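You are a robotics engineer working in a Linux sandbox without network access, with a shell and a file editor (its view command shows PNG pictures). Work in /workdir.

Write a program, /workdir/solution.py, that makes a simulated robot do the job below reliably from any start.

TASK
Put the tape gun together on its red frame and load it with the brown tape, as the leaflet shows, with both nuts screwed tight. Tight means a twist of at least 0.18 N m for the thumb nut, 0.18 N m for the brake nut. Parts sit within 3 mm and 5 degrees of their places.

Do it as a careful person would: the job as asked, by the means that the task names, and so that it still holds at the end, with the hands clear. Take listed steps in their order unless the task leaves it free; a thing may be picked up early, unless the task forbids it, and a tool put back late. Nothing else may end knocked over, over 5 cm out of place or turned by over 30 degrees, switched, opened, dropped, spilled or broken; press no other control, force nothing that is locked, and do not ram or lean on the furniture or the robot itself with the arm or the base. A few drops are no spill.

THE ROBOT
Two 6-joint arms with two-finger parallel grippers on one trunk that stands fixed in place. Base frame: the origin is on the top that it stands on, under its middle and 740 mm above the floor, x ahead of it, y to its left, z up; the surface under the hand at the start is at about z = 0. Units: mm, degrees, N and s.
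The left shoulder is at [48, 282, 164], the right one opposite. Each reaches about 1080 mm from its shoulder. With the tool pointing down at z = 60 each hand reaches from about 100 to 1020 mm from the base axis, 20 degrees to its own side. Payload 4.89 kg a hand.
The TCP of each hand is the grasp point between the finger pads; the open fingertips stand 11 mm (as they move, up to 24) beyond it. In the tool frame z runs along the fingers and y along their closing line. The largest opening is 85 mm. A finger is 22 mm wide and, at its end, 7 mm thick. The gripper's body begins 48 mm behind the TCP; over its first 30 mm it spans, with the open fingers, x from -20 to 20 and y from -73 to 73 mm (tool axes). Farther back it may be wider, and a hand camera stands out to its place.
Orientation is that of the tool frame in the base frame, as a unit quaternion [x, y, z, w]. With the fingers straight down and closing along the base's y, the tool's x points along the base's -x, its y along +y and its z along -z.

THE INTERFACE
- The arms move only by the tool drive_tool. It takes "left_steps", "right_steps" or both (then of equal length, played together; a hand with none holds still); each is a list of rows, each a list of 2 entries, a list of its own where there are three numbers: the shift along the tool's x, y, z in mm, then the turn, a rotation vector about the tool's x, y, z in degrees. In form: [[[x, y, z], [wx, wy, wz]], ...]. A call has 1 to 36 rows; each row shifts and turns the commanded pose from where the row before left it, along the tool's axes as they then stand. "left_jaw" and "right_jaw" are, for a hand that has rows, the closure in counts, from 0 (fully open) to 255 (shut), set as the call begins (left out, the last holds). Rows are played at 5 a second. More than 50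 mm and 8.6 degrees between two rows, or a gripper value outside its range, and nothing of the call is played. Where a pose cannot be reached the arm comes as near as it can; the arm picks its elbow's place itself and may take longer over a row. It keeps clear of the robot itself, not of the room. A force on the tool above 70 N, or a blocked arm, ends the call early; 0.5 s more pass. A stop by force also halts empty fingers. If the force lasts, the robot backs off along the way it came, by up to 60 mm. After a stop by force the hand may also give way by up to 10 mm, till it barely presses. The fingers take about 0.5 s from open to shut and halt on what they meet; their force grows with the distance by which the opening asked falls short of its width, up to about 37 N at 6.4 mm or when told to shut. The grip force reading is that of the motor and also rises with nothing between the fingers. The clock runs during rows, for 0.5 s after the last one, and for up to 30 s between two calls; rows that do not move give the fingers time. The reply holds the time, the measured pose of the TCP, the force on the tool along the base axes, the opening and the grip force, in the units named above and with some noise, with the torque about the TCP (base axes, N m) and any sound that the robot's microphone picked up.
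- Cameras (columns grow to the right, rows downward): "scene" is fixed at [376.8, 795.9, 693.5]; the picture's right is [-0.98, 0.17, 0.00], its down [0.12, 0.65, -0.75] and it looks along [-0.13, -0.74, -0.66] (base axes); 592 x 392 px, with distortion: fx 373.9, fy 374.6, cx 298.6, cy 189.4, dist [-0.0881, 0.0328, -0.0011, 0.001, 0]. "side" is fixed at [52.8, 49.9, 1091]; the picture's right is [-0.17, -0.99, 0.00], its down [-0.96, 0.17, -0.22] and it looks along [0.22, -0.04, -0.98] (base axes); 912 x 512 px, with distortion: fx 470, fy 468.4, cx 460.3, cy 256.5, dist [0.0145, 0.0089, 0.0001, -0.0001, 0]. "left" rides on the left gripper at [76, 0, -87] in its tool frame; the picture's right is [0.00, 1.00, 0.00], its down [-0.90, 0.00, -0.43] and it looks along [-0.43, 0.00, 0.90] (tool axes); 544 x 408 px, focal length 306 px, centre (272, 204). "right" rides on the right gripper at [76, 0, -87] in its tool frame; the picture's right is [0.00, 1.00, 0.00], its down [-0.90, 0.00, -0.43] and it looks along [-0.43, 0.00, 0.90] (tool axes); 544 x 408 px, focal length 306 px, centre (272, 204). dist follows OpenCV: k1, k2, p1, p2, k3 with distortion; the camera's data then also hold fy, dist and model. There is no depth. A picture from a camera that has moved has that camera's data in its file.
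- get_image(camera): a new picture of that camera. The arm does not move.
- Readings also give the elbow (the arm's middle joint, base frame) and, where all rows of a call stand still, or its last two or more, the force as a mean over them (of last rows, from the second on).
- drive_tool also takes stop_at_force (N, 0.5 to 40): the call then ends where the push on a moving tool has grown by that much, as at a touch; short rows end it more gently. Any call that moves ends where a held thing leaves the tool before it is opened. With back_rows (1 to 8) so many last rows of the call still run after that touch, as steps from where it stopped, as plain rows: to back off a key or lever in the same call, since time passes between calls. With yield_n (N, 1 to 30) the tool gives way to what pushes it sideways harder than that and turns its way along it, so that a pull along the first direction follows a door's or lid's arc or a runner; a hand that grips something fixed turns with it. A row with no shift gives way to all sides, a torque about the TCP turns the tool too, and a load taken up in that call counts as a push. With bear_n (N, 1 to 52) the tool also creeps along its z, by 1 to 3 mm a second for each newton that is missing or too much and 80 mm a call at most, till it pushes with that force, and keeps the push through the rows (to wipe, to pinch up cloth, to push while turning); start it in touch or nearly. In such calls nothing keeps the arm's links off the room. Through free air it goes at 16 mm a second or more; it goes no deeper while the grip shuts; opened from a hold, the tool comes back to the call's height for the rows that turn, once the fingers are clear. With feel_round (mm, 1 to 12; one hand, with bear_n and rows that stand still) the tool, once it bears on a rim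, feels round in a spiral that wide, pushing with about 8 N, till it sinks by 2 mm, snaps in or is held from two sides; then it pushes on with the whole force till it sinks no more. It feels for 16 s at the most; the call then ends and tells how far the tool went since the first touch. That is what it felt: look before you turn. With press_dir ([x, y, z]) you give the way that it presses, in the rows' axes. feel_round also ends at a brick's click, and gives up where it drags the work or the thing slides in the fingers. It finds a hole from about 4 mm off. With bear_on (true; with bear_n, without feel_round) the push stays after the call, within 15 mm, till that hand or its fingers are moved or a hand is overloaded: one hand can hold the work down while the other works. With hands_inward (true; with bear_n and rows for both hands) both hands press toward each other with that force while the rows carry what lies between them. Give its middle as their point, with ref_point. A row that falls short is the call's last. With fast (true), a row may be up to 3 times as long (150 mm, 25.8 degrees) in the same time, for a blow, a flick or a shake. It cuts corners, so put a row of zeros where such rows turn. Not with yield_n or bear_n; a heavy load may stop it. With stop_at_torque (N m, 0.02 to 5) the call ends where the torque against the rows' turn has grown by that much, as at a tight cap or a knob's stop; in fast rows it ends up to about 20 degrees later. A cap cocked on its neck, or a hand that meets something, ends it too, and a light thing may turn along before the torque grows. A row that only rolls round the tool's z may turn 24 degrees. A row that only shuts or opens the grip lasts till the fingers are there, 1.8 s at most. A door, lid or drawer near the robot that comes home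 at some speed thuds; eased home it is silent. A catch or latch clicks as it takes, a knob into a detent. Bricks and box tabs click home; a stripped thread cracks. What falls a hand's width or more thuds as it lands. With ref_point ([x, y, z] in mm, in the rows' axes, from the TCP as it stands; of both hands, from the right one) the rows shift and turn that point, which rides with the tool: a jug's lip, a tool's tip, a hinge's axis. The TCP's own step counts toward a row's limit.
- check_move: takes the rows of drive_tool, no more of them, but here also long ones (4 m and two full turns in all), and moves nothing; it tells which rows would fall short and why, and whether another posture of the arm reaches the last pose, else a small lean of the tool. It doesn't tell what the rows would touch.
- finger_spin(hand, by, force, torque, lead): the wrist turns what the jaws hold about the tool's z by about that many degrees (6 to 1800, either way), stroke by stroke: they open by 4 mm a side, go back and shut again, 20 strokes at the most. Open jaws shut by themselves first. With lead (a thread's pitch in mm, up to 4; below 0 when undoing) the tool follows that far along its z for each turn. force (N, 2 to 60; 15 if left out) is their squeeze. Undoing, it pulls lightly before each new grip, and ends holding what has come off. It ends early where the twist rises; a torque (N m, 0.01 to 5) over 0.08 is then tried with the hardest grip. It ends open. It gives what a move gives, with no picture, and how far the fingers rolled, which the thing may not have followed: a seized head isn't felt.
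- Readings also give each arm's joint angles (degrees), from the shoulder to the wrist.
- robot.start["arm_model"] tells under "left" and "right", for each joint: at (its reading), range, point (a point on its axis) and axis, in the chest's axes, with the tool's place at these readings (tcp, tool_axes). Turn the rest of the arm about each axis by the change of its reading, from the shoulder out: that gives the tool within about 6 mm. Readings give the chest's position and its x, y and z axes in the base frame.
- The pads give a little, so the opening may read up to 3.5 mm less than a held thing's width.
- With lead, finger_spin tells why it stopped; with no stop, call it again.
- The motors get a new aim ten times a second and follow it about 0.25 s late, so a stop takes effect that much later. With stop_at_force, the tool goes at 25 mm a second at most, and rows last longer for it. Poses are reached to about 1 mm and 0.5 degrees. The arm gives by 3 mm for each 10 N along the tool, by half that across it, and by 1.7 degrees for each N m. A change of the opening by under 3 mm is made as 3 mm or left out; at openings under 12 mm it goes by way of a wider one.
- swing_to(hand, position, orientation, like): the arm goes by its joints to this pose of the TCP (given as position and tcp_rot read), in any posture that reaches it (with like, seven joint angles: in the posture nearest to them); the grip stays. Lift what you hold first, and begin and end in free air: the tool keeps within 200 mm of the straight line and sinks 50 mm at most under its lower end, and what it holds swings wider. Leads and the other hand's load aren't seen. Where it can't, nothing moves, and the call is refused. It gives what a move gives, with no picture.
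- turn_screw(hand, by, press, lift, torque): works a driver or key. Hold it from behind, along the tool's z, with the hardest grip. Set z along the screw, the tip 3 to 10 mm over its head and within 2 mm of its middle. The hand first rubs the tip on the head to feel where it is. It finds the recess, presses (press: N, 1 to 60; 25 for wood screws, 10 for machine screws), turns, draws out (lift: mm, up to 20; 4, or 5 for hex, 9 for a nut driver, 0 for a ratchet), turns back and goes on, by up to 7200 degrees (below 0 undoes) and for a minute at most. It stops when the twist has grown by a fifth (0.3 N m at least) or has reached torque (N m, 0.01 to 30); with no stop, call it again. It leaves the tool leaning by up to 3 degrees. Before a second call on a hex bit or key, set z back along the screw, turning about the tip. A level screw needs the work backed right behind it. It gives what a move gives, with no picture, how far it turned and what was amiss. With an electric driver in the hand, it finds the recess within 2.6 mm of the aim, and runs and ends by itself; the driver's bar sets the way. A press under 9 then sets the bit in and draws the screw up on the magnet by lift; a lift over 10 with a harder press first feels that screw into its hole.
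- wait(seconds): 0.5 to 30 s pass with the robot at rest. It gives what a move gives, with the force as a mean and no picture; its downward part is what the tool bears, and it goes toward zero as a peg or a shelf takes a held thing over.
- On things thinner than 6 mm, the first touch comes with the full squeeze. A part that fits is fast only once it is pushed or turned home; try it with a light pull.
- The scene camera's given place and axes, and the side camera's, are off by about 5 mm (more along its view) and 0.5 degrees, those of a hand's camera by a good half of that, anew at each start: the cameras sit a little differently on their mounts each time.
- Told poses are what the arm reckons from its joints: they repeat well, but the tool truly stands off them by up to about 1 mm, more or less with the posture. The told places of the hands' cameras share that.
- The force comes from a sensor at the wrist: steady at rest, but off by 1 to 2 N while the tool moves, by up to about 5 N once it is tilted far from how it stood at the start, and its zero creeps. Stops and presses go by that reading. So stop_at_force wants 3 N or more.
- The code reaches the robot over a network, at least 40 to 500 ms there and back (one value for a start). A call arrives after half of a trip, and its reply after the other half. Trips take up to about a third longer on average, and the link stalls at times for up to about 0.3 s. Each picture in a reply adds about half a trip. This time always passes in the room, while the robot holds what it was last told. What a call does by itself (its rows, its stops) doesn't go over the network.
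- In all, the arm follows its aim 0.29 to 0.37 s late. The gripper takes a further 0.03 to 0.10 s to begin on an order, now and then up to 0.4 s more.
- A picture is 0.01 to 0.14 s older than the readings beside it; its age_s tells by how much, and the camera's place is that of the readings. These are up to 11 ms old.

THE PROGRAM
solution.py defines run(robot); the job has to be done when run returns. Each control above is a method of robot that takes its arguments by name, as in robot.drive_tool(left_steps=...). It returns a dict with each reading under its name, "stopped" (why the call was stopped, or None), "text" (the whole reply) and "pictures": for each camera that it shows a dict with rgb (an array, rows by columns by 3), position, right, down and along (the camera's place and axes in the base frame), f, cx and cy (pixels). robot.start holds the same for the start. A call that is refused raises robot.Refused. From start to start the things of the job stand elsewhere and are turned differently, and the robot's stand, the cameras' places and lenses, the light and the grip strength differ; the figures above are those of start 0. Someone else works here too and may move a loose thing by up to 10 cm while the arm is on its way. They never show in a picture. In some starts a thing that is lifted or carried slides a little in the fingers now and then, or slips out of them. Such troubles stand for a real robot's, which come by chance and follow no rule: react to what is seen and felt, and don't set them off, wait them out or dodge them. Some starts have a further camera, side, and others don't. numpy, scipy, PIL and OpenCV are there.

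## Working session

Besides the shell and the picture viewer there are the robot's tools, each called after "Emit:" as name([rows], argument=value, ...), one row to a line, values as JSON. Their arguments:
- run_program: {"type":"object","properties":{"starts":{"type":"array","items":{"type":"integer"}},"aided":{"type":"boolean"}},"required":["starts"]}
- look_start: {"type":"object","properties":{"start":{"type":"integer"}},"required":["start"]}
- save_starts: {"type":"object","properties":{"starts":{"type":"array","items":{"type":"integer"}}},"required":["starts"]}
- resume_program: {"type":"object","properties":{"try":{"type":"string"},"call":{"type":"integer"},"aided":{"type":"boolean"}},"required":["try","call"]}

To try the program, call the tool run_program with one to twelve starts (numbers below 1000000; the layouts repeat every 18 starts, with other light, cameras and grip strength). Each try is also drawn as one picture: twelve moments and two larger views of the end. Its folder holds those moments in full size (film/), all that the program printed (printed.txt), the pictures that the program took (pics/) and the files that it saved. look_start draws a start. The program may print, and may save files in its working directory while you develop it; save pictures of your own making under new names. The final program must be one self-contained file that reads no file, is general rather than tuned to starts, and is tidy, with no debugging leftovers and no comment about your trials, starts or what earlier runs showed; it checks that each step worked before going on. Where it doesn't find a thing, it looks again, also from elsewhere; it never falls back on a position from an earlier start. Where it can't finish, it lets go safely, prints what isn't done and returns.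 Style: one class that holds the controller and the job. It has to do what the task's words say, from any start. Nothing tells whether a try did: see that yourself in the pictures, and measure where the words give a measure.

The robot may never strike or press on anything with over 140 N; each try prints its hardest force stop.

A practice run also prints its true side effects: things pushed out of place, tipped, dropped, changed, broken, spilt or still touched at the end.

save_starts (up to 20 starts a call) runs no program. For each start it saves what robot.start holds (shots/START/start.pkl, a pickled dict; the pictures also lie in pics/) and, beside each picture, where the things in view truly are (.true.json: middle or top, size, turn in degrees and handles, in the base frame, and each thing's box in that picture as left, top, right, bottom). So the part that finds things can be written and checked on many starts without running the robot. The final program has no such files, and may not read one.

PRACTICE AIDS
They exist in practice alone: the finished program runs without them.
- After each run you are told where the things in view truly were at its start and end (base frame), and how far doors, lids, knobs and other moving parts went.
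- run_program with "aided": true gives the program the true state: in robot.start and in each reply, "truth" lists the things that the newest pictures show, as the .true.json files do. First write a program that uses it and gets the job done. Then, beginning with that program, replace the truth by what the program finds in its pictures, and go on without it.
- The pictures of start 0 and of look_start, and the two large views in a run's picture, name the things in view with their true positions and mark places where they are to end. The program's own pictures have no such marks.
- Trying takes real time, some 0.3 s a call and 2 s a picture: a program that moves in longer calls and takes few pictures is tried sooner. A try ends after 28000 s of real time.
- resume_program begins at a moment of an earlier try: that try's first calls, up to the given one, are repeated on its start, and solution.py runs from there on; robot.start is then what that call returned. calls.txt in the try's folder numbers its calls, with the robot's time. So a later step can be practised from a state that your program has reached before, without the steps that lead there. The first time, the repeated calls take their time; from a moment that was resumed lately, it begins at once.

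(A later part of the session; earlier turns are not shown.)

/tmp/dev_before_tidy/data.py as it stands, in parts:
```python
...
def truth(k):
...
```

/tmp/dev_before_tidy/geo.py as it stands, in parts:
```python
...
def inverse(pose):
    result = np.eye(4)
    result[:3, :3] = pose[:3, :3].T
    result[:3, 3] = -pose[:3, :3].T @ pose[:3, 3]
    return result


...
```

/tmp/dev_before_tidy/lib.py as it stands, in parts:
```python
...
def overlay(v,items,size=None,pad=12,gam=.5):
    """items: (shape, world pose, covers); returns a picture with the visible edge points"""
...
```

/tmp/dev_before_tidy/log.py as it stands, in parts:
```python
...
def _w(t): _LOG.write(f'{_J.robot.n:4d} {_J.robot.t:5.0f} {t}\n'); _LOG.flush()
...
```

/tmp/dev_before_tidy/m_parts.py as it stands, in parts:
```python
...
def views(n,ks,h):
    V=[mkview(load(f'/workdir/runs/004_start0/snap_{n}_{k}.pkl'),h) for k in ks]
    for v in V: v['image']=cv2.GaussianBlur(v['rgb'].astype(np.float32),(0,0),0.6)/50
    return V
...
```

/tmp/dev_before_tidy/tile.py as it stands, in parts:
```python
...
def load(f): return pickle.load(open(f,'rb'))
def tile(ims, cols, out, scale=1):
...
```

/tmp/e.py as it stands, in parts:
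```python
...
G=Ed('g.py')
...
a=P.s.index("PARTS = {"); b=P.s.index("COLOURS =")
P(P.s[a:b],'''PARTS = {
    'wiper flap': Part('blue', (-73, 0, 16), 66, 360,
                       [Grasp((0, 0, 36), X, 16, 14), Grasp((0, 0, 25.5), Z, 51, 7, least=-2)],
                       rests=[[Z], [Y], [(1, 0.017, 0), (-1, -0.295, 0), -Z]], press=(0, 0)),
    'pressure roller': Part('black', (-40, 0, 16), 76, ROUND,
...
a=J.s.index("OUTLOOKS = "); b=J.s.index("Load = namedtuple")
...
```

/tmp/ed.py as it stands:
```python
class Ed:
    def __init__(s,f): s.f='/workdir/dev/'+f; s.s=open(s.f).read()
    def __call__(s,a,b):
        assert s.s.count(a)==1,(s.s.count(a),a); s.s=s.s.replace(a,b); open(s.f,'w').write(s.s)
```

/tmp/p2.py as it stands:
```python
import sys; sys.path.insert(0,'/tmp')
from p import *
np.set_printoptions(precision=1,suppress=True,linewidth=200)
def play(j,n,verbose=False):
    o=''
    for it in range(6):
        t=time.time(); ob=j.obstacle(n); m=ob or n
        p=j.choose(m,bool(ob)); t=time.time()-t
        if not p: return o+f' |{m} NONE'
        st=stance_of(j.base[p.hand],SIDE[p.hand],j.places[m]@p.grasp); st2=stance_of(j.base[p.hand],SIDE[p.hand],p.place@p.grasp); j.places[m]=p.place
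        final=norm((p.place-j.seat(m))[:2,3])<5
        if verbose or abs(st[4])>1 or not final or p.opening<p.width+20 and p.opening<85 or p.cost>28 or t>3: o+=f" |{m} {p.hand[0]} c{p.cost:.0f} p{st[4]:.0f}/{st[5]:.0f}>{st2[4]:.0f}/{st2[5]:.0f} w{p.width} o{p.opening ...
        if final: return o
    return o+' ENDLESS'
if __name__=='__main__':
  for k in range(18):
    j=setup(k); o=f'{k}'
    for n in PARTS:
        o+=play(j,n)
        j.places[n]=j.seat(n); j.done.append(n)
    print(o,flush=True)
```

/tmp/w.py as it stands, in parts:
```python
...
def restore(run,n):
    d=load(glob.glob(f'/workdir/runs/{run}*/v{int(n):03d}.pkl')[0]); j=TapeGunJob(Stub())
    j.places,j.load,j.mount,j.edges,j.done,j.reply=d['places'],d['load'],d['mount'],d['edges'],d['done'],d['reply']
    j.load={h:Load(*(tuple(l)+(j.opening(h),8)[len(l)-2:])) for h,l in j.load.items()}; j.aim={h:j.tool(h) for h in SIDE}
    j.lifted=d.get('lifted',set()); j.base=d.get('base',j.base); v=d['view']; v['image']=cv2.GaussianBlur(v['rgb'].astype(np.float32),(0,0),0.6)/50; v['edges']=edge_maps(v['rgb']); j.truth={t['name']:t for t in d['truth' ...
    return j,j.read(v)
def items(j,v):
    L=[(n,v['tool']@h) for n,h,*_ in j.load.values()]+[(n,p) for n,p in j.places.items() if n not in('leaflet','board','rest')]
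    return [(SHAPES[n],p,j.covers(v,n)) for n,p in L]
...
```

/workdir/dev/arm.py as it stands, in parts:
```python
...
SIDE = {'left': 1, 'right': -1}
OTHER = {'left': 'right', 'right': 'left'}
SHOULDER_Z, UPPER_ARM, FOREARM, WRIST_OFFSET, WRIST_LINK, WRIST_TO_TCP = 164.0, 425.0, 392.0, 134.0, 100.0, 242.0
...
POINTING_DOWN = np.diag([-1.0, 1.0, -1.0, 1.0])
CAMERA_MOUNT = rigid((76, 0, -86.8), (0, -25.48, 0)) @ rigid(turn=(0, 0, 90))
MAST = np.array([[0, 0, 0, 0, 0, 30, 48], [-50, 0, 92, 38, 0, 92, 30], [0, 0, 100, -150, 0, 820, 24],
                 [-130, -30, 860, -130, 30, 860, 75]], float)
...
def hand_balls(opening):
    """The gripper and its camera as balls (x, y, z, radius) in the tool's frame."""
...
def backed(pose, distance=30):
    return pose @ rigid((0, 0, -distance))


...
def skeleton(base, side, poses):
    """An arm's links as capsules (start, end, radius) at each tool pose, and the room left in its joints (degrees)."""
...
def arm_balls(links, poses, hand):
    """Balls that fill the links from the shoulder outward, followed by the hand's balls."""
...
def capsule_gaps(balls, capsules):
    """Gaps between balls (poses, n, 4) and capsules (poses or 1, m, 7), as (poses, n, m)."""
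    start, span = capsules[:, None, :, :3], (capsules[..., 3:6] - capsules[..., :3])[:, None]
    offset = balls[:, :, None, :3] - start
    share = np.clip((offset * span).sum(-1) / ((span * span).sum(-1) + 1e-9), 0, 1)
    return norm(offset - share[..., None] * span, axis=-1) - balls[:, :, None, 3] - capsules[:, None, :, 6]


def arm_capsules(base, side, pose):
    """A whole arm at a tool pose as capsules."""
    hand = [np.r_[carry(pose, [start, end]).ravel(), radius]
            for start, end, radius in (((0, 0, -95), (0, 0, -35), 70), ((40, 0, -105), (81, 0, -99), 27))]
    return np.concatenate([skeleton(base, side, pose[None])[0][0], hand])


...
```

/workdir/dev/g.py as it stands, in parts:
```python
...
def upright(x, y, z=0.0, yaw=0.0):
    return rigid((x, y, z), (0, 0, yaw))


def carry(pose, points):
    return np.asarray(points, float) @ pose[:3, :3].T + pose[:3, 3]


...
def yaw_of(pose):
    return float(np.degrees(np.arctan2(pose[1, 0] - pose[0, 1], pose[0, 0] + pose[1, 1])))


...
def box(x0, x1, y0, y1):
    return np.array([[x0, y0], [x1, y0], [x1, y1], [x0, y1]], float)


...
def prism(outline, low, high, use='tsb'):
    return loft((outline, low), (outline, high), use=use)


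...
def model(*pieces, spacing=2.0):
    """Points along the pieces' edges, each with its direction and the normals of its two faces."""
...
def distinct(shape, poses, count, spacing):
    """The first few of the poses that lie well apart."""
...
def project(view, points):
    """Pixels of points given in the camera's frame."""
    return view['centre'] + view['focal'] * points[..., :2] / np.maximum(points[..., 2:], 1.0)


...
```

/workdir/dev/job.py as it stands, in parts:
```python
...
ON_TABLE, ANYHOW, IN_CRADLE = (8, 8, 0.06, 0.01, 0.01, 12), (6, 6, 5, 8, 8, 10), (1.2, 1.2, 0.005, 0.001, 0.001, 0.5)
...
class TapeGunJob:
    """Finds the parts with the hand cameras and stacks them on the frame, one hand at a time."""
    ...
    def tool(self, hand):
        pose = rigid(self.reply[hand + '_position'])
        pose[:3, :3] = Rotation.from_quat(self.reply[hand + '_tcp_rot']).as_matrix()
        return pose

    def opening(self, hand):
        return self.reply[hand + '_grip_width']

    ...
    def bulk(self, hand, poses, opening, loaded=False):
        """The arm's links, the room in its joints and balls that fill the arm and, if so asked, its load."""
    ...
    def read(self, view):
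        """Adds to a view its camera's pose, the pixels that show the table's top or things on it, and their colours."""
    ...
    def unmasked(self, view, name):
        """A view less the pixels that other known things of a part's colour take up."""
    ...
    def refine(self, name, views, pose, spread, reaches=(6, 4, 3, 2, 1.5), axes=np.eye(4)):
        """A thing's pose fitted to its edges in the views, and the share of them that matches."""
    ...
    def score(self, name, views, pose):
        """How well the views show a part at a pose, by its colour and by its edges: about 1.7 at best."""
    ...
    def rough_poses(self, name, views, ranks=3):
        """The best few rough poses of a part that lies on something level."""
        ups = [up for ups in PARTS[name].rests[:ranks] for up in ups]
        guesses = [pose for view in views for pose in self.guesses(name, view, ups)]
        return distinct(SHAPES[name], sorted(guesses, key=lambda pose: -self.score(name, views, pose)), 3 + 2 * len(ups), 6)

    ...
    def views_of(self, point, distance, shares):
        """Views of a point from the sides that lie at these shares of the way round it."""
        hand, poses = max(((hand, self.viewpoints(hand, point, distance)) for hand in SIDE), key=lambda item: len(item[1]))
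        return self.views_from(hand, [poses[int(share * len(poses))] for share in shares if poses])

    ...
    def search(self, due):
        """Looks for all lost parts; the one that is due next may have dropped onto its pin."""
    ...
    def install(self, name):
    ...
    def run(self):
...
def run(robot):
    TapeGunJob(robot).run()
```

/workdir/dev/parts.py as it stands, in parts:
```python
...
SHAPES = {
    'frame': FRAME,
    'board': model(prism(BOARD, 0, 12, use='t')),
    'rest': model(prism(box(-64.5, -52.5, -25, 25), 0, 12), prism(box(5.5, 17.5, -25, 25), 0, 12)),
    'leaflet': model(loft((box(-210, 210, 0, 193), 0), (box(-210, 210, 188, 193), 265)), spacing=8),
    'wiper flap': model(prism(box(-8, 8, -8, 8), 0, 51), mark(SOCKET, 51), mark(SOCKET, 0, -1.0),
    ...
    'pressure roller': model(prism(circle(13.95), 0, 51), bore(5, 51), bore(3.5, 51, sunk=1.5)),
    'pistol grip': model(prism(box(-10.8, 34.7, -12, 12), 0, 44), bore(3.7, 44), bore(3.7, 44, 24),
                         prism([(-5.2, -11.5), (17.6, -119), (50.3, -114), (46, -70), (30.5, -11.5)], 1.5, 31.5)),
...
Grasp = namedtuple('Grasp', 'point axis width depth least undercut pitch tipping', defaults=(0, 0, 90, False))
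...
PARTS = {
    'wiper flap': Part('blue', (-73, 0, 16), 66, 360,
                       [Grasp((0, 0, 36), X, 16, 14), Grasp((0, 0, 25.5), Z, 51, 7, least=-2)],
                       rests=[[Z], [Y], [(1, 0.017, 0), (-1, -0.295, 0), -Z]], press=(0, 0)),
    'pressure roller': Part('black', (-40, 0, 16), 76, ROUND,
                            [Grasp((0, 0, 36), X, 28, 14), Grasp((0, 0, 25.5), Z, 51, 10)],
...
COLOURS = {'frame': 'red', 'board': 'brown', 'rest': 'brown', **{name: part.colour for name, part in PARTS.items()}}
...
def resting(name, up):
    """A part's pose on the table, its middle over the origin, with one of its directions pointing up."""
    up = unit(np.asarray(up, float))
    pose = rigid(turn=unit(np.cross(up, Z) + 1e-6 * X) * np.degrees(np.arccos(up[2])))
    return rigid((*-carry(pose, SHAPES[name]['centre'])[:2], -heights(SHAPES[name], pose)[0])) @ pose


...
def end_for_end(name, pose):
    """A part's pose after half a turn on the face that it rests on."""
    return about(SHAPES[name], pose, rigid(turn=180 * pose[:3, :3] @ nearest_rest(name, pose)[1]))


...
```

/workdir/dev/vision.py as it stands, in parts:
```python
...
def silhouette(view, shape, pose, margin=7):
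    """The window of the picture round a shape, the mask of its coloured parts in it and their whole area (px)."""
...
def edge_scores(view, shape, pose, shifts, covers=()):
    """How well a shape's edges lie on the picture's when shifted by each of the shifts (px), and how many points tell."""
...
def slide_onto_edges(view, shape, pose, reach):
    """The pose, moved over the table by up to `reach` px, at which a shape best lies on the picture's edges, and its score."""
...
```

View /workdir/pics/a.png

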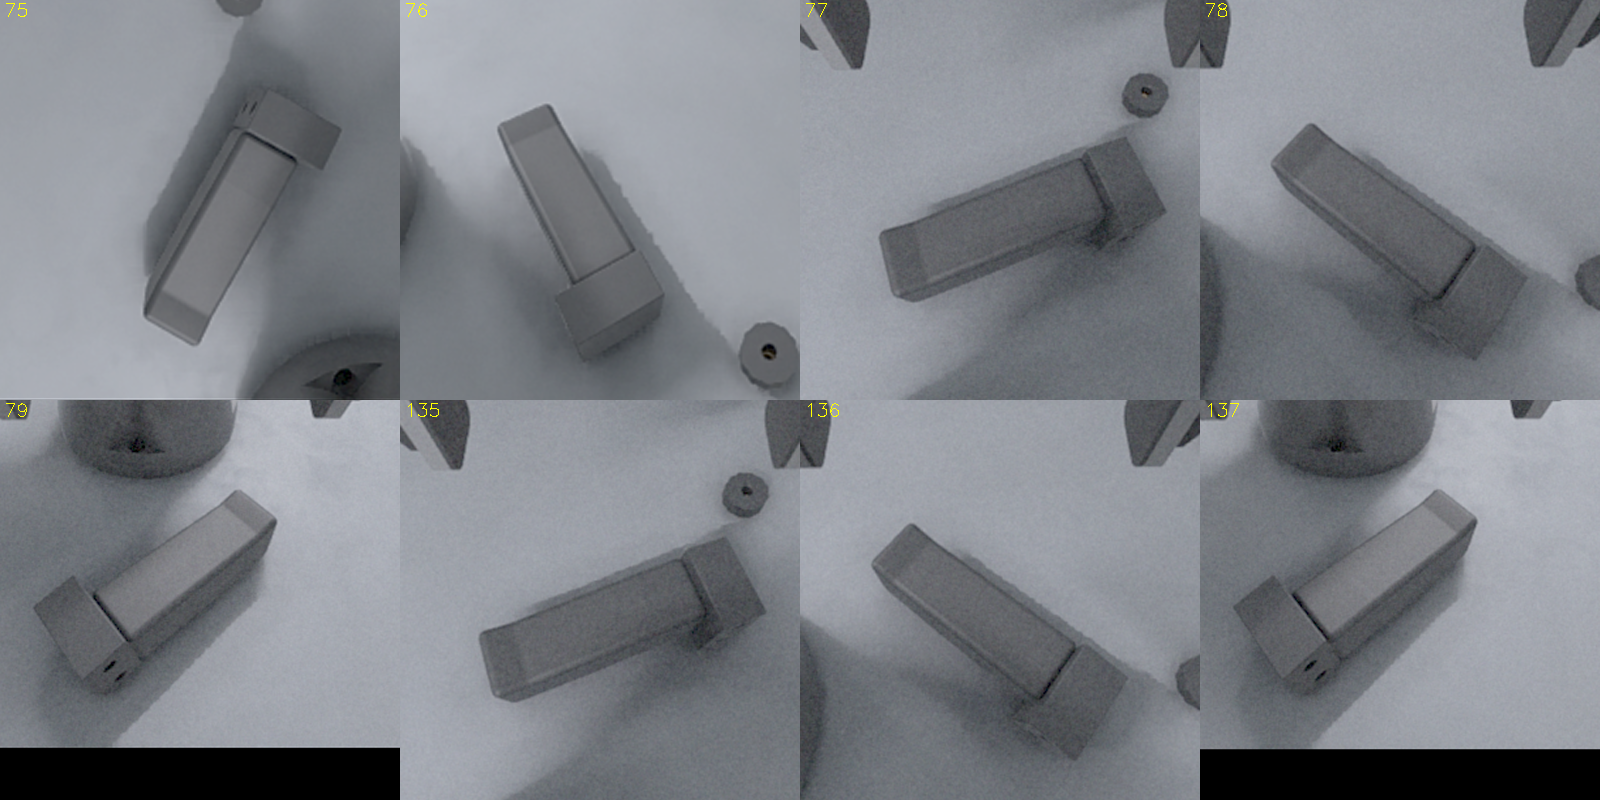

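```bash
cd /workdir; cat > /tmp/n.py <<'EOF'
import sys; sys.path.insert(0,'/tmp')
from w import *
import time
name='pistol grip'; sh=SHAPES[name]
for vs,c in (((77,78,79),(205,325)),((135,136,137),(215,320)),((77,78,79),(225,305))):
    V=[restore('030_start20',str(n)) for n in vs]; j=V[-1][0]; views=[j.unmasked(v,name) for _,v in V]
    t=time.time(); G=[]
    for up in itertools.chain(*PARTS[name].rests):
        for yaw in range(0,360,10):
            G.append(slide_onto_edges(views[0],sh,upright(*c,0,yaw)@resting(name,up),32)[0])
    o=distinct(sh,sorted(G,key=lambda g:-j.score(name,views,g)),5,6)
    for g in o:
        p,m=j.refine(name,views,g,ON_TABLE)
        print(vs[0],carry(p,sh['centre']).round(),p[2,:3].round(2),'m',round(m,2),'e',np.mean([edge_scores(v,sh,p,np.zeros((1,2)))[0][0] for v in views]).round(2),'s',round(j.score(name,views,p),2),'s0',round(j.score(name,views,g),2))
    print(round(time.time()-t))
EOF
python3 /tmp/n.py
```

```text
77 [201. 330.  17.] [ 0.    0.12 -0.99] m 0.44 e 0.64 s 1.01 s0 1.0
77 [207. 325.  22.] [0. 0. 1.] m 0.51 e 0.65 s 0.99 s0 1.0
77 [204. 328.  24.] [-0.99 -0.14 -0.  ] m 0.45 e 0.63 s 1.0 s0 0.99
77 [206. 320.  22.] [ 0. -0.  1.] m 0.45 e 0.52 s 0.97 s0 0.97
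77 [214. 322.  24.] [-0.99 -0.14  0.  ] m 0.45 e 0.56 s 0.97 s0 0.97
2
135 [207. 320.  22.] [-0. -0.  1.] m 0.51 e 0.6 s 0.94 s0 0.98
135 [203. 331.  17.] [ 0.    0.12 -0.99] m 0.44 e 0.62 s 0.97 s0 0.96
135 [203. 330.  24.] [-0.99 -0.14 -0.  ] m 0.44 e 0.62 s 0.95 s0 0.9
135 [205. 321.  19.] [0.97 0.26 0.  ] m 0.45 e 0.62 s 0.88 s0 0.89
135 [213. 324.  24.] [-0.99 -0.14  0.  ] m 0.45 e 0.53 s 0.88 s0 0.88
2
77 [207. 325.  22.] [0. 0. 1.] m 0.5 e 0.64 s 0.99 s0 1.01
77 [201. 314.  17.] [-0.    0.12 -0.99] m 0.48 e 0.59 s 0.97 s0 0.97
77 [204. 327.  24.] [-0.99 -0.14 -0.  ] m 0.5 e 0.63 s 0.99 s0 0.92
77 [212. 319.  19.] [0.97 0.26 0.  ] m 0.45 e 0.58 s 0.88 s0 0.9
77 [205. 326.  17.] [ 0.    0.12 -0.99] m 0.45 e 0.55 s 0.94 s0 0.9
2
```

```bash
cd /workdir; awk '$1>=768 && $1<=790' runs/030_start20/log.txt | grep "look\|lower\|find\|! " | cut -c1-170; cat > /tmp/n.py <<'EOF'
import sys; sys.path.insert(0,'/tmp')
from w import *
name='pistol grip'; out=[]
for n in ('135','137','138','139'):
    j,v=restore('030_start20',n); p=restore('030_start20','138')[0].places[name]
    v2=dict(v); v2['rgb']=(255*(v['rgb']/255.)**.6).astype(np.uint8)
    out.append(overlay(v2,[(SHAPES[name],p,[])],400,25))
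print(carry(p,SHAPES[name]['centre']),p[:3,:3].round(2))
tile(out,4,'/workdir/pics/a.png')
EOF
python3 /tmp/n.py
```

```text
 768  1868     look v138 right <203.9 321.0 101.6 y91.3 t1.9> w84.7
 768  1868       find pistol grip (view) -> (<222.3 271.8 36.9 y171.5 t90.4> 0.87)
 772  1879     lower right <205.1 322.0 36.3 y90.9 t1.6> -> 0.59
 781  1902     look v139 right <205.4 321.8 101.9 y-89.3 t1.5> w84.7
 781  1902       find pistol grip (view) -> (<223.9 273.1 36.9 y172.9 t90.4> 1.04)
 785  1914     lower right <205.4 322.8 36.3 y-87.7 t1.6> -> -0.32
[198.59 327.59  25.99] [[ 0.    0.02 -1.  ]
 [ 0.16 -0.99 -0.02]
 [-0.99 -0.16 -0.01]]
```

View /workdir/pics/a.png

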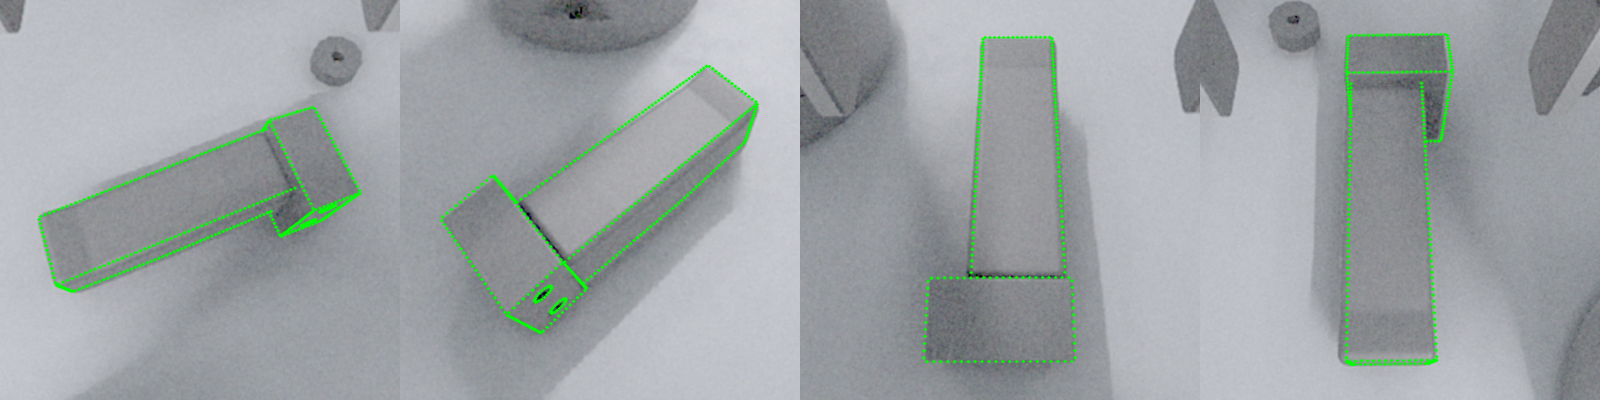

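```bash
cd /workdir; cat > /tmp/e.py <<'EOF'
import sys; sys.path.insert(0,'/tmp')
from ed import Ed
J=Ed('job.py')
J('''    def fathom(self, name, views):
        """The likeliest pose of a part that may lean on other things, by a random search from the level poses, and its score."""
        shape, clean = SHAPES[name], [self.unmasked(view, name) for view in views]
        poses = level = self.rough_poses(name, clean)
''','''    def poses_by_edges(self, name, views, point):
        """The best few rough poses of a part that lies on the table near a point, for when glare or shade spoils its colour."""
        rests = [upright(*point[:2], 0, turn) @ resting(name, up) for up in itertools.chain(*PARTS[name].rests)
                 for turn in range(0, PARTS[name].repeat if abs(up[2]) == 1 else 360, 10)]
        guesses = [slide_onto_edges(view, SHAPES[name], rest, 32)[0] for view in views for rest in rests]
        return distinct(SHAPES[name], sorted(guesses, key=lambda pose: -self.score(name, views, pose)), 6, 6)

    def fathom(self, name, views, point):
        """The likeliest pose near a point of a part that may lean on other things, by a random search, and its score."""
        shape, clean = SHAPES[name], [self.unmasked(view, name) for view in views]
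        poses = level = self.rough_poses(name, clean) + self.poses_by_edges(name, clean, point)
''')
J('''        self.places[name] = pose
        views = self.views_of(carry(pose, SHAPES[name]['centre']), 230, (0.25, 0.5, 0.75))
        del self.places[name]
        pose, score = self.fathom(name, views)
''','''        self.places[name], point = pose, carry(pose, SHAPES[name]['centre'])
        views = self.views_of(point, 230, (0.25, 0.5, 0.75))
        del self.places[name]
        pose, score = self.fathom(name, views, point)
''')
J("        leaning = [*level, *poses, *(end_for_end(name, pose) for pose in poses)]\n","        leaning = [*level, *poses, *(end_for_end(name, pose) for pose in poses)]\n")
Ed('parts.py')("Grasp((21, -48, 16.5), Z, 30, 11)","Grasp((21, -48, 16.5), Z, 33, 11)")
L=Ed('log.py'); L("def run(robot):\n    global _J","_jw=TapeGunJob.jaws\ndef _j(s,h,o):\n    _jw(s,h,o)\n    if o==0: _w(f'      shut w{s.opening(h)}')\nTapeGunJob.jaws=_j\ndef run(robot):\n    global _J")
EOF
python3 /tmp/e.py; cat > /tmp/n.py <<'EOF'
import sys; sys.path.insert(0,'/tmp')
from w import *
import time
name='pistol grip'; sh=SHAPES[name]
for last in (79,100,105,111,137,144):
    V=[restore('030_start20',str(n)) for n in range(last-2,last+1)]; j=V[-1][0]; c=carry(j.places.pop(name),sh['centre']); t=time.time()
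    p,s=j.fathom(name,[v for _,v in V],c); print(last,c.round(),carry(p,sh['centre']).round(),p[2,:3].round(2),round(s,2),round(time.time()-t))
EOF
python3 /tmp/n.py; awk '/DROP wiper/{f=1} f' runs/030_start21/log.txt | grep "fathom\|obstacle.*thumb\|dislodge\|sight.*False" | cut -c1-140 | head -9;  grep "check_move.*short" runs/030_start22/log.txt | tail -4 | cut -c60-200; grep -B2 "held up on" runs/030_start22/log.txt | cut -c1-200
```

```text
79 [198. 327.  24.] [199. 328.  25.] [-0.99 -0.17 -0.02] 1.22 20
100 [219. 294.  24.] [205. 325.  17.] [ 0.    0.12 -0.99] 0.83 20
105 [198. 327.  24.] [199. 328.  25.] [-0.98 -0.16 -0.06] 1.24 20
111 [197. 326.  24.] [200. 327.  24.] [-0.99 -0.14 -0.  ] 1.19 20
137 [198. 327.  24.] [199. 328.  26.] [-0.99 -0.16 -0.01] 1.21 21
144 [206. 326.  22.] [205. 325.  17.] [-0.    0.12 -0.99] 0.9 21
 119   229     sight thumb nut view -> False
 132   259       fathom wiper flap [3] -> (<462.9 59.8 9.6 y-42.8 t89.5> 1.47)
 148   305       fathom thumb nut [3] -> (<403.8 143.2 13.8 y75.2 t90.0> 1.26)
 198   410       fathom thumb nut [3] -> (<461.2 -7.2 13.8 y-55.9 t90.0> 1.05)
 246   529       fathom thumb nut [3] -> (<376.3 -33.9 14.6 y-79.5 t105.8> 0.99)
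 270   596       fathom thumb nut [3] -> (<444.8 -18.5 10.8 y166.3 t76.2> 1.17)
 270   596   obstacle wiper flap -> thumb nut
 270   596     dislodge thumb nut ...
 300   700       fathom thumb nut [3] -> (<375.2 -27.4 25.8 y-90.4 t90.0> 0.96)
would fall short: row 2, 3, 4, 5 (row 2: the arm would meet the robot's body; short by 21.0 mm and 0.0 degrees; another posture of the arm re
would fall short: row 2, 3, 4, 5 (row 2: the arm would meet the robot's body; short by 17.0 mm and 0.0 degrees; another posture of the arm re
would fall short: row 2, 3, 4, 5 (row 2: the arm would meet the robot's body; short by 15.0 mm and 0.0 degrees; another posture of the arm re
would fall short: row 2, 3, 4, 5 (row 2: the arm would meet the robot's body; short by 18.0 mm and 0.0 degrees; another posture of the arm re
 804  1759    ! check_move left None FNone wNone left hand would fall short: row 5, 6, 7, 8, 9, 10, 11, 12, 13, 14, 15, 16, 17, 18, 19, 20, 21, 22, 23, 24, 25, 26, 27, 28, 29, 30, 31, 32, 33, 34, 35, 
 807  1772    ! drive_tool left [227.0, -441.2, 110.4] F[0.6, -0.3, -0.1] w84.9 left hand out of reach, approached as far as the arm can: row 23 (row 23: the arm would meet the robot's body; short by 
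 807  1772   approach brake nut False RAISED the arm was held up on its way
```

```bash
cd /workdir; cat > /tmp/n.py <<'EOF'
import sys,re; sys.path.insert(0,'/tmp')
from w import *
# cradle blocks
G=np.dstack(np.meshgrid(np.arange(-115,95,.5),np.arange(125,-45,-.5))); acc=[]
for n in range(9,19):
    j,v=restore('030_start21',str(n)); j2=restore('030_start21','19')[0]; v['camera']=v['tool']@j2.mount[v['hand']]
    px=project(v,carry(inverse(v['camera'])@j2.places['frame'],np.dstack([G,np.full(G.shape[:2],15.)]))).astype(np.float32)
    acc.append(cv2.remap(v['rgb'],px,None,cv2.INTER_LINEAR))
im=np.median(acc,0).astype(np.uint8); f=im.astype(float)+4
m=(np.abs(np.log(f[...,0]/f[...,2]))<0.22).astype(np.uint8); m=cv2.morphologyEx(m,cv2.MORPH_OPEN,np.ones((7,7)))
for c in cv2.findContours(m,cv2.RETR_LIST,cv2.CHAIN_APPROX_NONE)[0]:
    (x,y),(w,h),a=cv2.minAreaRect(c)
    if 300<w*h<3000: print(round(-115+x/2,1),round(125-y/2,1),round(w/2,1),round(h/2,1),round(-a,1))
cv2.imwrite('/workdir/pics/a.png',(255*(im[...,::-1]/255.)**.6).astype(np.uint8))
j,v=restore('030_start21','20'); F=inverse(j.places['frame'])
print([carry(F,p)[:2].round().tolist() for p in ((403.8,143.2,0),(461,-7,0),(376,-34,0),(445,-18,0))])
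for n in (19,20,21,22,23,24):
    t=restore('030_start21',str(n))[0].truth.get('thumb nut'); print(n,t and t['centre'],end=';')
print()
for run in ('030_start22','029_start64'):
    L=open(glob.glob(f'/workdir/runs/{run}/log.txt')[0]).read().split('\n'); last=None
    for i,l in enumerate(L):
        m=re.search(r'look v(\d+)',l); last=m[1] if m else last
        if 'pick_up brake nut' in l and l.endswith('...'):
            j,v=restore(run,last); h=v['hand']; p=v['tool'].copy(); p[2,3]=27
            links,room,balls=j.bulk(h,p[None],58); o=OTHER[h]
            foot=np.r_[j.base[o],0,j.base[o],SHOULDER_Z,66]; g=capsule_gaps(balls,foot[None,None])[0,:,0]; ga=capsule_gaps(balls,arm_capsules(j.base[o],SIDE[o],j.tool(o))[None])[0]
            print(run,h,round(yaw_of(p@POINTING_DOWN)),'foot',g.min().round(),g.argmin(),'arm',ga.min().round(),np.unravel_index(ga.argmin(),ga.shape)[1],'mast',capsule_gaps(balls,MAST[None]).min().round(),re.findall(r'short by [\d.]+',L[i+1]))
EOF
python3 /tmp/n.py
```

```text
-23.0 -22.7 29.0 10.5 0.0
-94.0 2.2 28.5 11.0 -90.0
61.2 16.5 11.4 29.8 -21.4
-45.6 65.3 11.3 29.8 -48.7
28.0 109.0 11.2 29.8 -85.4
88.8 117.8 14.5 11.5 -90.0
[[-202.0, 16.0], [-51.0, 73.0], [-24.0, -12.0], [-40.0, 57.0]]
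19 [476.0, 111.0, 8.0];20 [476.0, 111.0, 8.0];21 [476.0, 111.0, 8.0];22 [476.0, 111.0, 8.0];23 [476.0, 111.0, 8.0];24 [476.0, 111.0, 8.0];
030_start22 left -75 foot 36.0 50 arm 36.0 0 mast 16.0 ['short by 11.0']
030_start22 left -45 foot 32.0 36 arm 32.0 0 mast 16.0 ['short by 3.0']
030_start22 left -104 foot 28.0 43 arm 28.0 0 mast 13.0 ['short by 17.0']
030_start22 left -135 foot 39.0 43 arm 39.0 0 mast 12.0 ['short by 14.0']
030_start22 left -164 foot 40.0 38 arm 40.0 0 mast 12.0 ['short by 11.0']
030_start22 left 46 foot 39.0 65 arm 39.0 0 mast 12.0 ['short by 21.0']
030_start22 left 166 foot 37.0 38 arm 37.0 0 mast 12.0 ['short by 17.0']
030_start22 left 76 foot 27.0 65 arm 27.0 0 mast 12.0 ['short by 15.0']
030_start22 left 136 foot 46.0 38 arm 45.0 2 mast 12.0 ['short by 18.0']
030_start22 left -134 foot 73.0 42 arm 73.0 0 mast 65.0 []
029_start64 left -62 foot 31.0 50 arm 31.0 0 mast 19.0 ['short by 13.0']
029_start64 left -122 foot 35.0 43 arm 35.0 0 mast 20.0 []
```

View /workdir/pics/a.png

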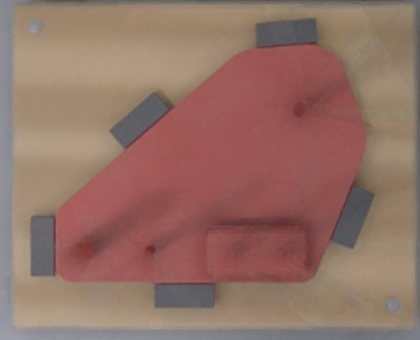

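```bash
cd /workdir; awk '/install brake nut/{f=1} f' runs/030_start22/log.txt | grep "DROP\|fathom\|choose brake nut False\|pick_up.*\.\.\.\|look" | grep -v "\[3\] -> (None" | cut -c1-125 | sed -n '1,4p;14,17p' ; awk '/install brake nut/{f=1} f' runs/030_start22/log.txt | grep "find brake nut (view)" | cut -c1-100 | tail -4; awk '$1>=108 && $1<=119' runs/030_start21/log.txt | cut -c1-140
```

```text
 731  1638     choose brake nut False -> Plan(37 left w36 o58 at<409.3 -143.1 104.8 y-44.8 t0.0>)
 736  1646     look v115 left <233.1 -438.6 101.3 y-75.0 t0.4> w85.2
 736  1646   pick_up brake nut Plan(37 left w36 o58 at<409.3 -143.1 104.8 y-44.8 t0.0>) ...
 737  1646     choose brake nut False -> Plan(38 left w36 o58 at<409.3 -143.1 104.8 y-44.8 t0.0>)
 784  1729       fathom brake nut [3] -> (<226.3 -441.3 -0.0 y0.4 t0.0> 1.62)
 784  1729     choose brake nut False -> Plan(40 left w36 o58 at<409.3 -143.1 104.8 y-44.8 t0.0>)
 792  1749     look v123 left <226.9 -441.0 101.2 y-104.4 t0.3> w84.9
 792  1749   pick_up brake nut Plan(40 left w36 o58 at<409.3 -143.1 104.8 y-44.8 t0.0>) ...
 817  1791       find brake nut (view) -> (<226.2 -440.9 0.0 y-1.5 t0.0> 1.50)
 823  1808       find brake nut (view) -> (<226.2 -441.1 -0.0 y0.8 t0.0> 1.57)
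 829  1826       find brake nut (view) -> (<226.1 -441.0 -0.0 y-6.3 t0.0> 1.49)
 834  1836       find brake nut (view) -> (<226.1 -441.3 -0.0 y1.4 t0.0> 1.49)
 108   211   put_on_pin wiper flap Plan(23 right w16 o38 at<387.9 14.6 62.1 y-0.1 t0.0>) RAISED dropped wiper flap
 108   211   search wiper flap ...
 115   220     look v021 right <370.9 55.2 264.0 y-20.2 t0.1> w84.5
 119   229     look v022 right <370.7 55.3 264.2 y119.9 t0.2> w84.5
 119   229       find thumb nut (view) -> (<387.0 26.8 25.8 y-179.6 t90.0> 1.24)
 119   229     sight thumb nut view -> False
 119   229     find wiper flap (view view) -> (<439.2 122.4 8.1 y152.4 t90.0> 1.45)
 119   229     best_fit wiper flap (view view) [3] (1 1 3 1.50 1.50 4) -> (<386.8 16.4 18.7 y-92.0 t2.8> 0.33)
 119   229     study wiper flap <439.2 122.4 8.1 y152.4 t90.0> 1.30 ...
```

```bash
cd /workdir; timeout 280 python3 /tmp/p2.py > /tmp/p2_before.txt 2>&1; cat > /tmp/e.py <<'EOF'
import sys; sys.path.insert(0,'/tmp')
from ed import Ed
P=Ed('parts.py')
P('''box(-4.4, 4.4, -4.4, 4.4)

''','''box(-4.4, 4.4, -4.4, 4.4)
# The dark blocks on the board that hold the frame in place.
CRADLE = model(*(prism(box(-15, 15, -6, 6) @ upright(0, 0, 0, turn)[:2, :2].T + (x, y), 12, 16)
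                 for x, y, turn in ((-23, -22.7, 0), (-94, 2, 90), (61.2, 16.5, 68), (-45.6, 65.3, 41), (28, 109, 5))))

''')
J=Ed('job.py')
J('''        free = view['free'].copy()
        for other, pose in self.places.items():
            if other != name and COLOURS.get(other) == COLOURS[name]:
                window, mask, _ = silhouette(view, SHAPES[other], pose)
                free[window] &= cv2.dilate(mask, np.ones((5, 5))) == 0 if mask.size else True
''','''        free, colour = view['free'].copy(), COLOURS[name]
        alike = [(SHAPES[other], pose) for other, pose in self.places.items() if other != name and COLOURS.get(other) == colour]
        for shape, pose in alike + [(CRADLE, self.places['board'])] * (colour == 'black'):
            window, mask, _ = silhouette(view, shape, pose)
            free[window] &= cv2.dilate(mask, np.ones((5, 5))) == 0 if mask.size else True
''')
J("MAST[None]).min((1, 2)) - 10","MAST[None]).min((1, 2)) - 20")
EOF
python3 /tmp/e.py; timeout 280 python3 /tmp/p2.py > /tmp/p2_after.txt 2>&1; wc -l /tmp/p2_before.txt /tmp/p2_after.txt | head -2; diff /tmp/p2_before.txt /tmp/p2_after.txt | grep '^>' | cut -c1-260
```

```text
  18 /tmp/p2_before.txt
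  18 /tmp/p2_after.txt
> 0 |cheek bar r c34 p0/-0>0/-0 w28 o22 |brake disc l c32 p0/-0>0/-0 w32 o22
> 1 |wiper flap NONE |cheek bar r c29 p0/-0>0/-0 w28 o22 |brake disc l c35 p0/-0>0/-0 w32 o22
> 4 |cheek bar l c29 p0/-0>0/-0 w28 o22 |brake nut l c40 p-24/-0>-24/-0 w36 o22 3s
> 5 |tape hub r c9 p-0/-0>-0/-0 w27 o22 ->[160. -40.] |pistol grip r c28 p0/-0>0/-0 w38.5 o22 |cheek bar r c29 p0/-0>0/-0 w28 o22 |thumb nut r c44 p-24/-0>-24/-0 w28 o22 2s
> 8 |pressure roller NONE |cheek bar l c29 p0/-0>0/-0 w28 o22
> 10 |cheek bar l c30 p0/-0>0/-0 w28 o22 |brake nut l c38 p-12/-0>-12/-0 w36 o22 3s
> 11 |wiper flap r c28 p0/-0>0/-0 w16 o22 |pressure roller r c20 p-12/-0>-12/-0 w28 o22 4s |pistol grip r c28 p0/-0>0/-0 w38.5 o22 |cheek bar l c29 p0/-0>0/-0 w28 o22
> 12 |thumb nut l c0 p0/-0>0/0 w28 o22 ->[200. -40.] |cheek bar r c29 p0/-0>0/-0 w28 o22 |brake nut l c34 p0/-0>0/-0 w36 o22
> 13 |wiper flap l c39 p0/-0>0/-0 w16 o22 |tape hub l c5 p0/-0>0/0 w27 o22 ->[160. 120.]
> 14 |wiper flap r c36 p0/-0>0/-0 w16 o22 |cheek bar r c30 p0/-0>0/-0 w28 o22 |brake disc l c43 p0/-0>0/-0 w32 o22
> 15 |wiper flap r c57 p30/-0>30/-0 w16 o22 ->[154.  21.] 2s |wiper flap l c42 p-0/-0>0/-0 w16 o22 |cheek bar l c30 p0/-0>0/-0 w28 o22
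```

```bash
cd /workdir; sed -i 's/MAST\[None\]).min((1, 2)) - 20/MAST[None]).min((1, 2)) - 10/' dev/job.py; cat > /tmp/n.py <<'EOF'
import sys,re; sys.path.insert(0,'/tmp')
from w import *
for f in sorted(glob.glob('/workdir/runs/0[123]*/log.txt')):
    run=f.split('/')[-2]; L=open(f).read().split('\n'); last=None
    for i,l in enumerate(L):
        m=re.search(r'look v(\d+)',l); last=m[1] if m else last
        if 'pick_up' in l and l.endswith('...') and last and glob.glob(f'/workdir/runs/{run}/v{last}.pkl'):
            d=load(f'/workdir/runs/{run}/v{last}.pkl'); h=d['view']['hand']; p=backed(d['view']['tool'],-30)
            if 'base' not in d: continue
            z=[re.search(r'lower \w+ <\S+ \S+ (\S+)',x) for x in L[i+1:i+4]]; z=[float(a[1]) for a in z if a]; refused='short by' in L[i+1]
            p[2,3]=27 if refused or not z else z[0]
            links,room=skeleton(d['base'][h],SIDE[h],p[None]); b=arm_balls(links,p[None],hand_balls(55)); g=capsule_gaps(b,MAST[None])[0]
            if g.min()<24 or refused: print(run[:3],run[-2:],h[0],int(g.min()),*map(int,np.unravel_index(g.argmin(),g.shape)),'R'*refused,end=' | ')
EOF
python3 /tmp/n.py
```

```text
017 44 r 15 38 1  | 017 50 l 26 11 2 R | 017 50 l 26 11 2 R | 017 51 r 1 64 1  | 018 50 l 26 11 2 R | 018 51 r 6 64 1  | 019 55 r 11 63 1  | 019 55 r 22 65 1  | 019 58 l 15 11 2 R | 019 58 l 15 11 2  | 029 62 r 17 38 1  | 029 64 l 19 11 2 R | 029 64 l 19 11 2  | 029 69 r 5 64 1  | 030 18 r 21 11 2  | 030 19 l 12 41 1  | 030 22 l 16 11 2 R | 030 22 l 16 11 2 R | 030 22 l 12 11 2 R | 030 22 l 12 11 2 R | 030 22 l 12 11 2 R | 030 22 l 12 11 2 R | 030 22 l 12 11 2 R | 030 22 l 12 11 2 R | 030 22 l 12 11 2 R | 
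```

```bash
cd /workdir; sed -i 's/\[0, 0, 100, -150, 0, 820, 24\]/[0, 0, 100, -150, 0, 820, 35]/' dev/arm.py; timeout 400 python3 /tmp/p2.py > /tmp/p2_after.txt 2>&1; diff /tmp/p2_before.txt /tmp/p2_after.txt | grep '^[<>]' | cut -c1-260; cat > /tmp/b.py <<'EOF'
def _body(J):
    J.lost={'pistol grip':np.array([205,325,20.])}; J.places.pop('pistol grip',None); J.install('pistol grip')
EOF
python3 dev/resume.py 030_start20 76 /tmp/b.py
```

```text
< 0 |cheek bar r c34 p0/-0>0/-0 w28 o22
< 1 |wiper flap l c58 p-30/-0>-30/-0 w16 o22 ->[171. -19.] |cheek bar r c29 p0/-0>0/-0 w28 o22 |brake disc l c29 p0/-0>0/-0 w32 o22
> 0 |cheek bar r c34 p0/-0>0/-0 w28 o22 |brake disc l c32 p0/-0>0/-0 w32 o22
> 1 |wiper flap l c58 p-30/-0>-30/-0 w16 o22 ->[171. -19.] 2s |cheek bar r c29 p0/-0>0/-0 w28 o22 |brake disc l c35 p0/-0>0/-0 w32 o22
< 4 |cheek bar l c29 p0/-0>0/-0 w28 o22 |brake nut l c37 p0/-0>0/-0 w36 o22
< 5 |tape hub l c6 p0/-0>0/0 w27 o22 ->[160. -40.] |pistol grip r c28 p0/-0>0/-0 w38.5 o22 |cheek bar r c29 p0/-0>0/-0 w28 o22 |thumb nut r c44 p-24/-0>-24/-0 w28 o22 2s
< 6 |wiper flap r c28 p0/-0>0/-0 w16 o22 |cheek bar r c28 p0/-0>0/-0 w28 o22 |tape hub l c56 p-12/-0>-12/-0 w55.6 o22 |brake disc l c38 p0/-0>0/-0 w32 o22 |brake nut l c45 p-24/-0>-24/-0 w36 o22 2s
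< 7 |pistol grip r c35 p0/-0>0/-0 w38.5 o22 |cheek bar r c30 p0/-0>0/-0 w28 o22
> 4 |cheek bar l c29 p0/-0>0/-0 w28 o22 |brake nut l c40 p-24/-0>-24/-0 w36 o22 3s
> 5 |tape hub l c6 p0/-0>0/0 w27 o22 ->[160. -40.] |pistol grip r c28 p0/-0>0/-0 w38.5 o22 |cheek bar r c29 p0/-0>0/-0 w28 o22 |thumb nut r c44 p-24/-0>-24/-0 w28 o22 3s
> 6 |wiper flap r c28 p0/-0>0/-0 w16 o22 |cheek bar r c28 p0/-0>0/-0 w28 o22 |tape hub l c56 p-12/-0>-12/-0 w55.6 o22 |brake disc l c38 p0/-0>0/-0 w32 o22 |brake nut l c45 p-24/-0>-24/-0 w36 o22 3s
> 7 |pistol grip r c35 p0/-0>0/-0 w38.5 o22 |cheek bar r c30 p0/-0>0/-0 w28 o22 |brake disc l c28 p0/-0>0/-0 w32 o22
< 10 |cheek bar l c30 p0/-0>0/-0 w28 o22 |brake nut l c35 p0/-0>0/-0 w36 o22
< 11 |wiper flap r c28 p0/-0>0/-0 w16 o22 |pressure roller r c20 p-12/-0>-12/-0 w28 o22 3s |pistol grip r c28 p0/-0>0/-0 w38.5 o22 |cheek bar l c29 p0/-0>0/-0 w28 o22
< 12 |thumb nut l c0 p0/-0>0/0 w28 o22 ->[200. -40.] |cheek bar r c29 p0/-0>0/-0 w28 o22 |brake nut l c32 p0/-0>0/-0 w36 o22
> 10 |cheek bar l c30 p0/-0>0/-0 w28 o22 |brake nut l c39 p-12/-0>-12/-0 w36 o22 3s
> 11 |wiper flap r c28 p0/-0>0/-0 w16 o22 |pressure roller r c20 p-12/-0>-12/-0 w28 o22 4s |pistol grip r c28 p0/-0>0/-0 w38.5 o22 |cheek bar l c29 p0/-0>0/-0 w28 o22
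> 12 |thumb nut l c0 p0/-0>0/0 w28 o22 ->[200. -40.] |cheek bar r c29 p0/-0>0/-0 w28 o22 |brake nut l c34 p0/-0>0/-0 w36 o22
< 14 |wiper flap r c30 p0/-0>0/-0 w16 o22 |cheek bar r c30 p0/-0>0/-0 w28 o22 |brake disc l c42 p0/-0>0/-0 w32 o22
> 14 |wiper flap r c30 p0/-0>0/-0 w16 o22 |cheek bar r c30 p0/-0>0/-0 w28 o22 |brake disc l c43 p0/-0>0/-0 w32 o22
try 030_start20 call 472
```

Emit:
resume_program(try="030_start20", call=472, aided=true)

```text
start 20: the program ran to its end; ended at 1846 s after 301 calls; force stops 0; side effects: none; picture: runs/031_start20/film.png
truly, at the start (base frame, mm): wiper flap middle [380.0, 291.0, 26.0], turned 178.0 degrees; pressure roller middle [319.0, 448.0, 26.0], turned -126.0 degrees; pistol grip middle [241.0, 338.0, 22.0], turned -171.0 degrees; cheek bar middle [437.0, 250.0, 14.0], turned -86.0 degrees; tape hub middle [175.0, -301.0, 26.0], turned 58.0 degrees; parcel tape middle [355.0, -161.0, 24.0], turned 131.0 degrees; brake disc middle [281.0, 40.0, 5.0], turned -99.0 degrees; thumb nut middle [257.0, 219.0, 8.0], turned 67.0 degrees; brake nut middle [204.0, 44.0, 8.0], turned 173.0 degrees; leaflet middle [629.0, 82.0, 133.0], turned -87.0 degrees; tape gun frame middle [431.0, 52.0, 52.0], turned -90.0 degrees; rib rest middle [437.0, 250.0, 6.0], turned 4.0 degrees
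truly, at the end (base frame, mm): wiper flap middle [410.0, 115.0, 42.0], turned -91.0 degrees; pressure roller middle [387.0, 82.0, 42.0], turned -173.0 degrees; pistol grip middle [333.0, 23.0, 44.0], turned -90.0 degrees; cheek bar middle [438.0, 249.0, 14.0], turned -84.0 degrees; tape hub middle [175.0, -301.0, 26.0], turned 58.0 degrees; parcel tape middle [355.0, -161.0, 24.0], turned 131.0 degrees; brake disc middle [280.0, 121.0, 5.0], turned -82.0 degrees; thumb nut middle [257.0, 219.0, 8.0], turned 67.0 degrees; brake nut middle [204.0, 44.0, 8.0], turned 173.0 degrees; tape gun frame middle [431.0, 52.0, 52.0], turned -90.0 degrees; rib rest middle [438.0, 249.0, 6.0], turned 5.0 degrees; leaflet middle [629.0, 82.0, 133.0], turned -87.0 degrees
Fitting the pistol grip: the pistol grip is not where it was.
done 3 time 1845.6
```

```bash
cd /workdir; grep "fathom\|shut\|choose pistol grip False\|in hand\|put_down.*\.\.\.\|RAISED" runs/031*/log.txt | cut -c1-135 | head -24
```

```text
 498  1180       fathom pistol grip [3] [197.7 326.5  23.8] -> (<221.8 271.0 36.1 y171.2 t90.0> 1.10)
 545  1276       fathom pistol grip [3] [ 357.  -172.5   65.5] -> (<325.1 -143.5 12.0 y-90.7 t90.0> 0.70)
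 597  1399       fathom pistol grip [3] [ 362.1 -169.2   65.5] -> (<197.9 -270.3 36.1 y-77.8 t90.0> 0.77)
 621  1462       fathom pistol grip [3] [197.7 327.   23.8] -> (<221.8 272.0 37.3 y171.7 t93.1> 1.22)
 621  1462     choose pistol grip False -> Plan(62 right w33 o55 at<482.7 -272.9 34.0 y-157.2 t0.0>)
 630  1494       shut w34.1
 633  1497       in hand pistol grip: shift [-1.1 -0.1 -4.3] turn [-0.1 -2.  -0.1] 
 633  1497   put_down right (arr(1, 4, 4)) ...
 643  1529     choose pistol grip False -> Plan(76 left w33 o55 at<511.6 -236.4 68.6 y-60.0 t45.0>)
 650  1548   approach pistol grip False RAISED the pistol grip is not where it was
 675  1604       fathom pistol grip [3] [ 479.8 -279.7   23.8] -> (<521.7 -235.8 36.1 y-74.4 t90.0> 1.47)
 675  1604     choose pistol grip False -> Plan(75 left w33 o55 at<511.6 -236.4 68.6 y-60.0 t45.0>)
 687  1646       shut w34.1
 690  1649       in hand pistol grip: shift [ 0.5 -0.6  2.1] turn [ 0.1  0.3 -0.3] 
 690  1649   put_down left (arr(1, 4, 4)) ...
 698  1678     choose pistol grip False -> Plan(48 right w37 o59 at<490.8 -288.6 119.1 y-105.0 t8.8>)
 709  1707       shut w40.3
 712  1710       in hand pistol grip: shift [ 1.1  0.3 -2.4] turn [ 0.1 -0.7 -0.6] 
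 712  1710   put_down right (arr(1, 4, 4)) ...
 719  1724     choose pistol grip False -> Plan(55 right w38.5 o60.5 at<427.9 -320.2 25.1 y12.5 t45.0>)
 729  1745       shut w38.9
 732  1748       in hand pistol grip: shift [1.3 0.1 4.4] turn [-0.3  0.5  0.1] 
 732  1748   put_down right (arr(1, 4, 4)) ...
 740  1774     choose pistol grip False -> Plan(23 left w38.5 o60.5 at<354.9 24.5 52.4 y-167.4 t0.0>)
```

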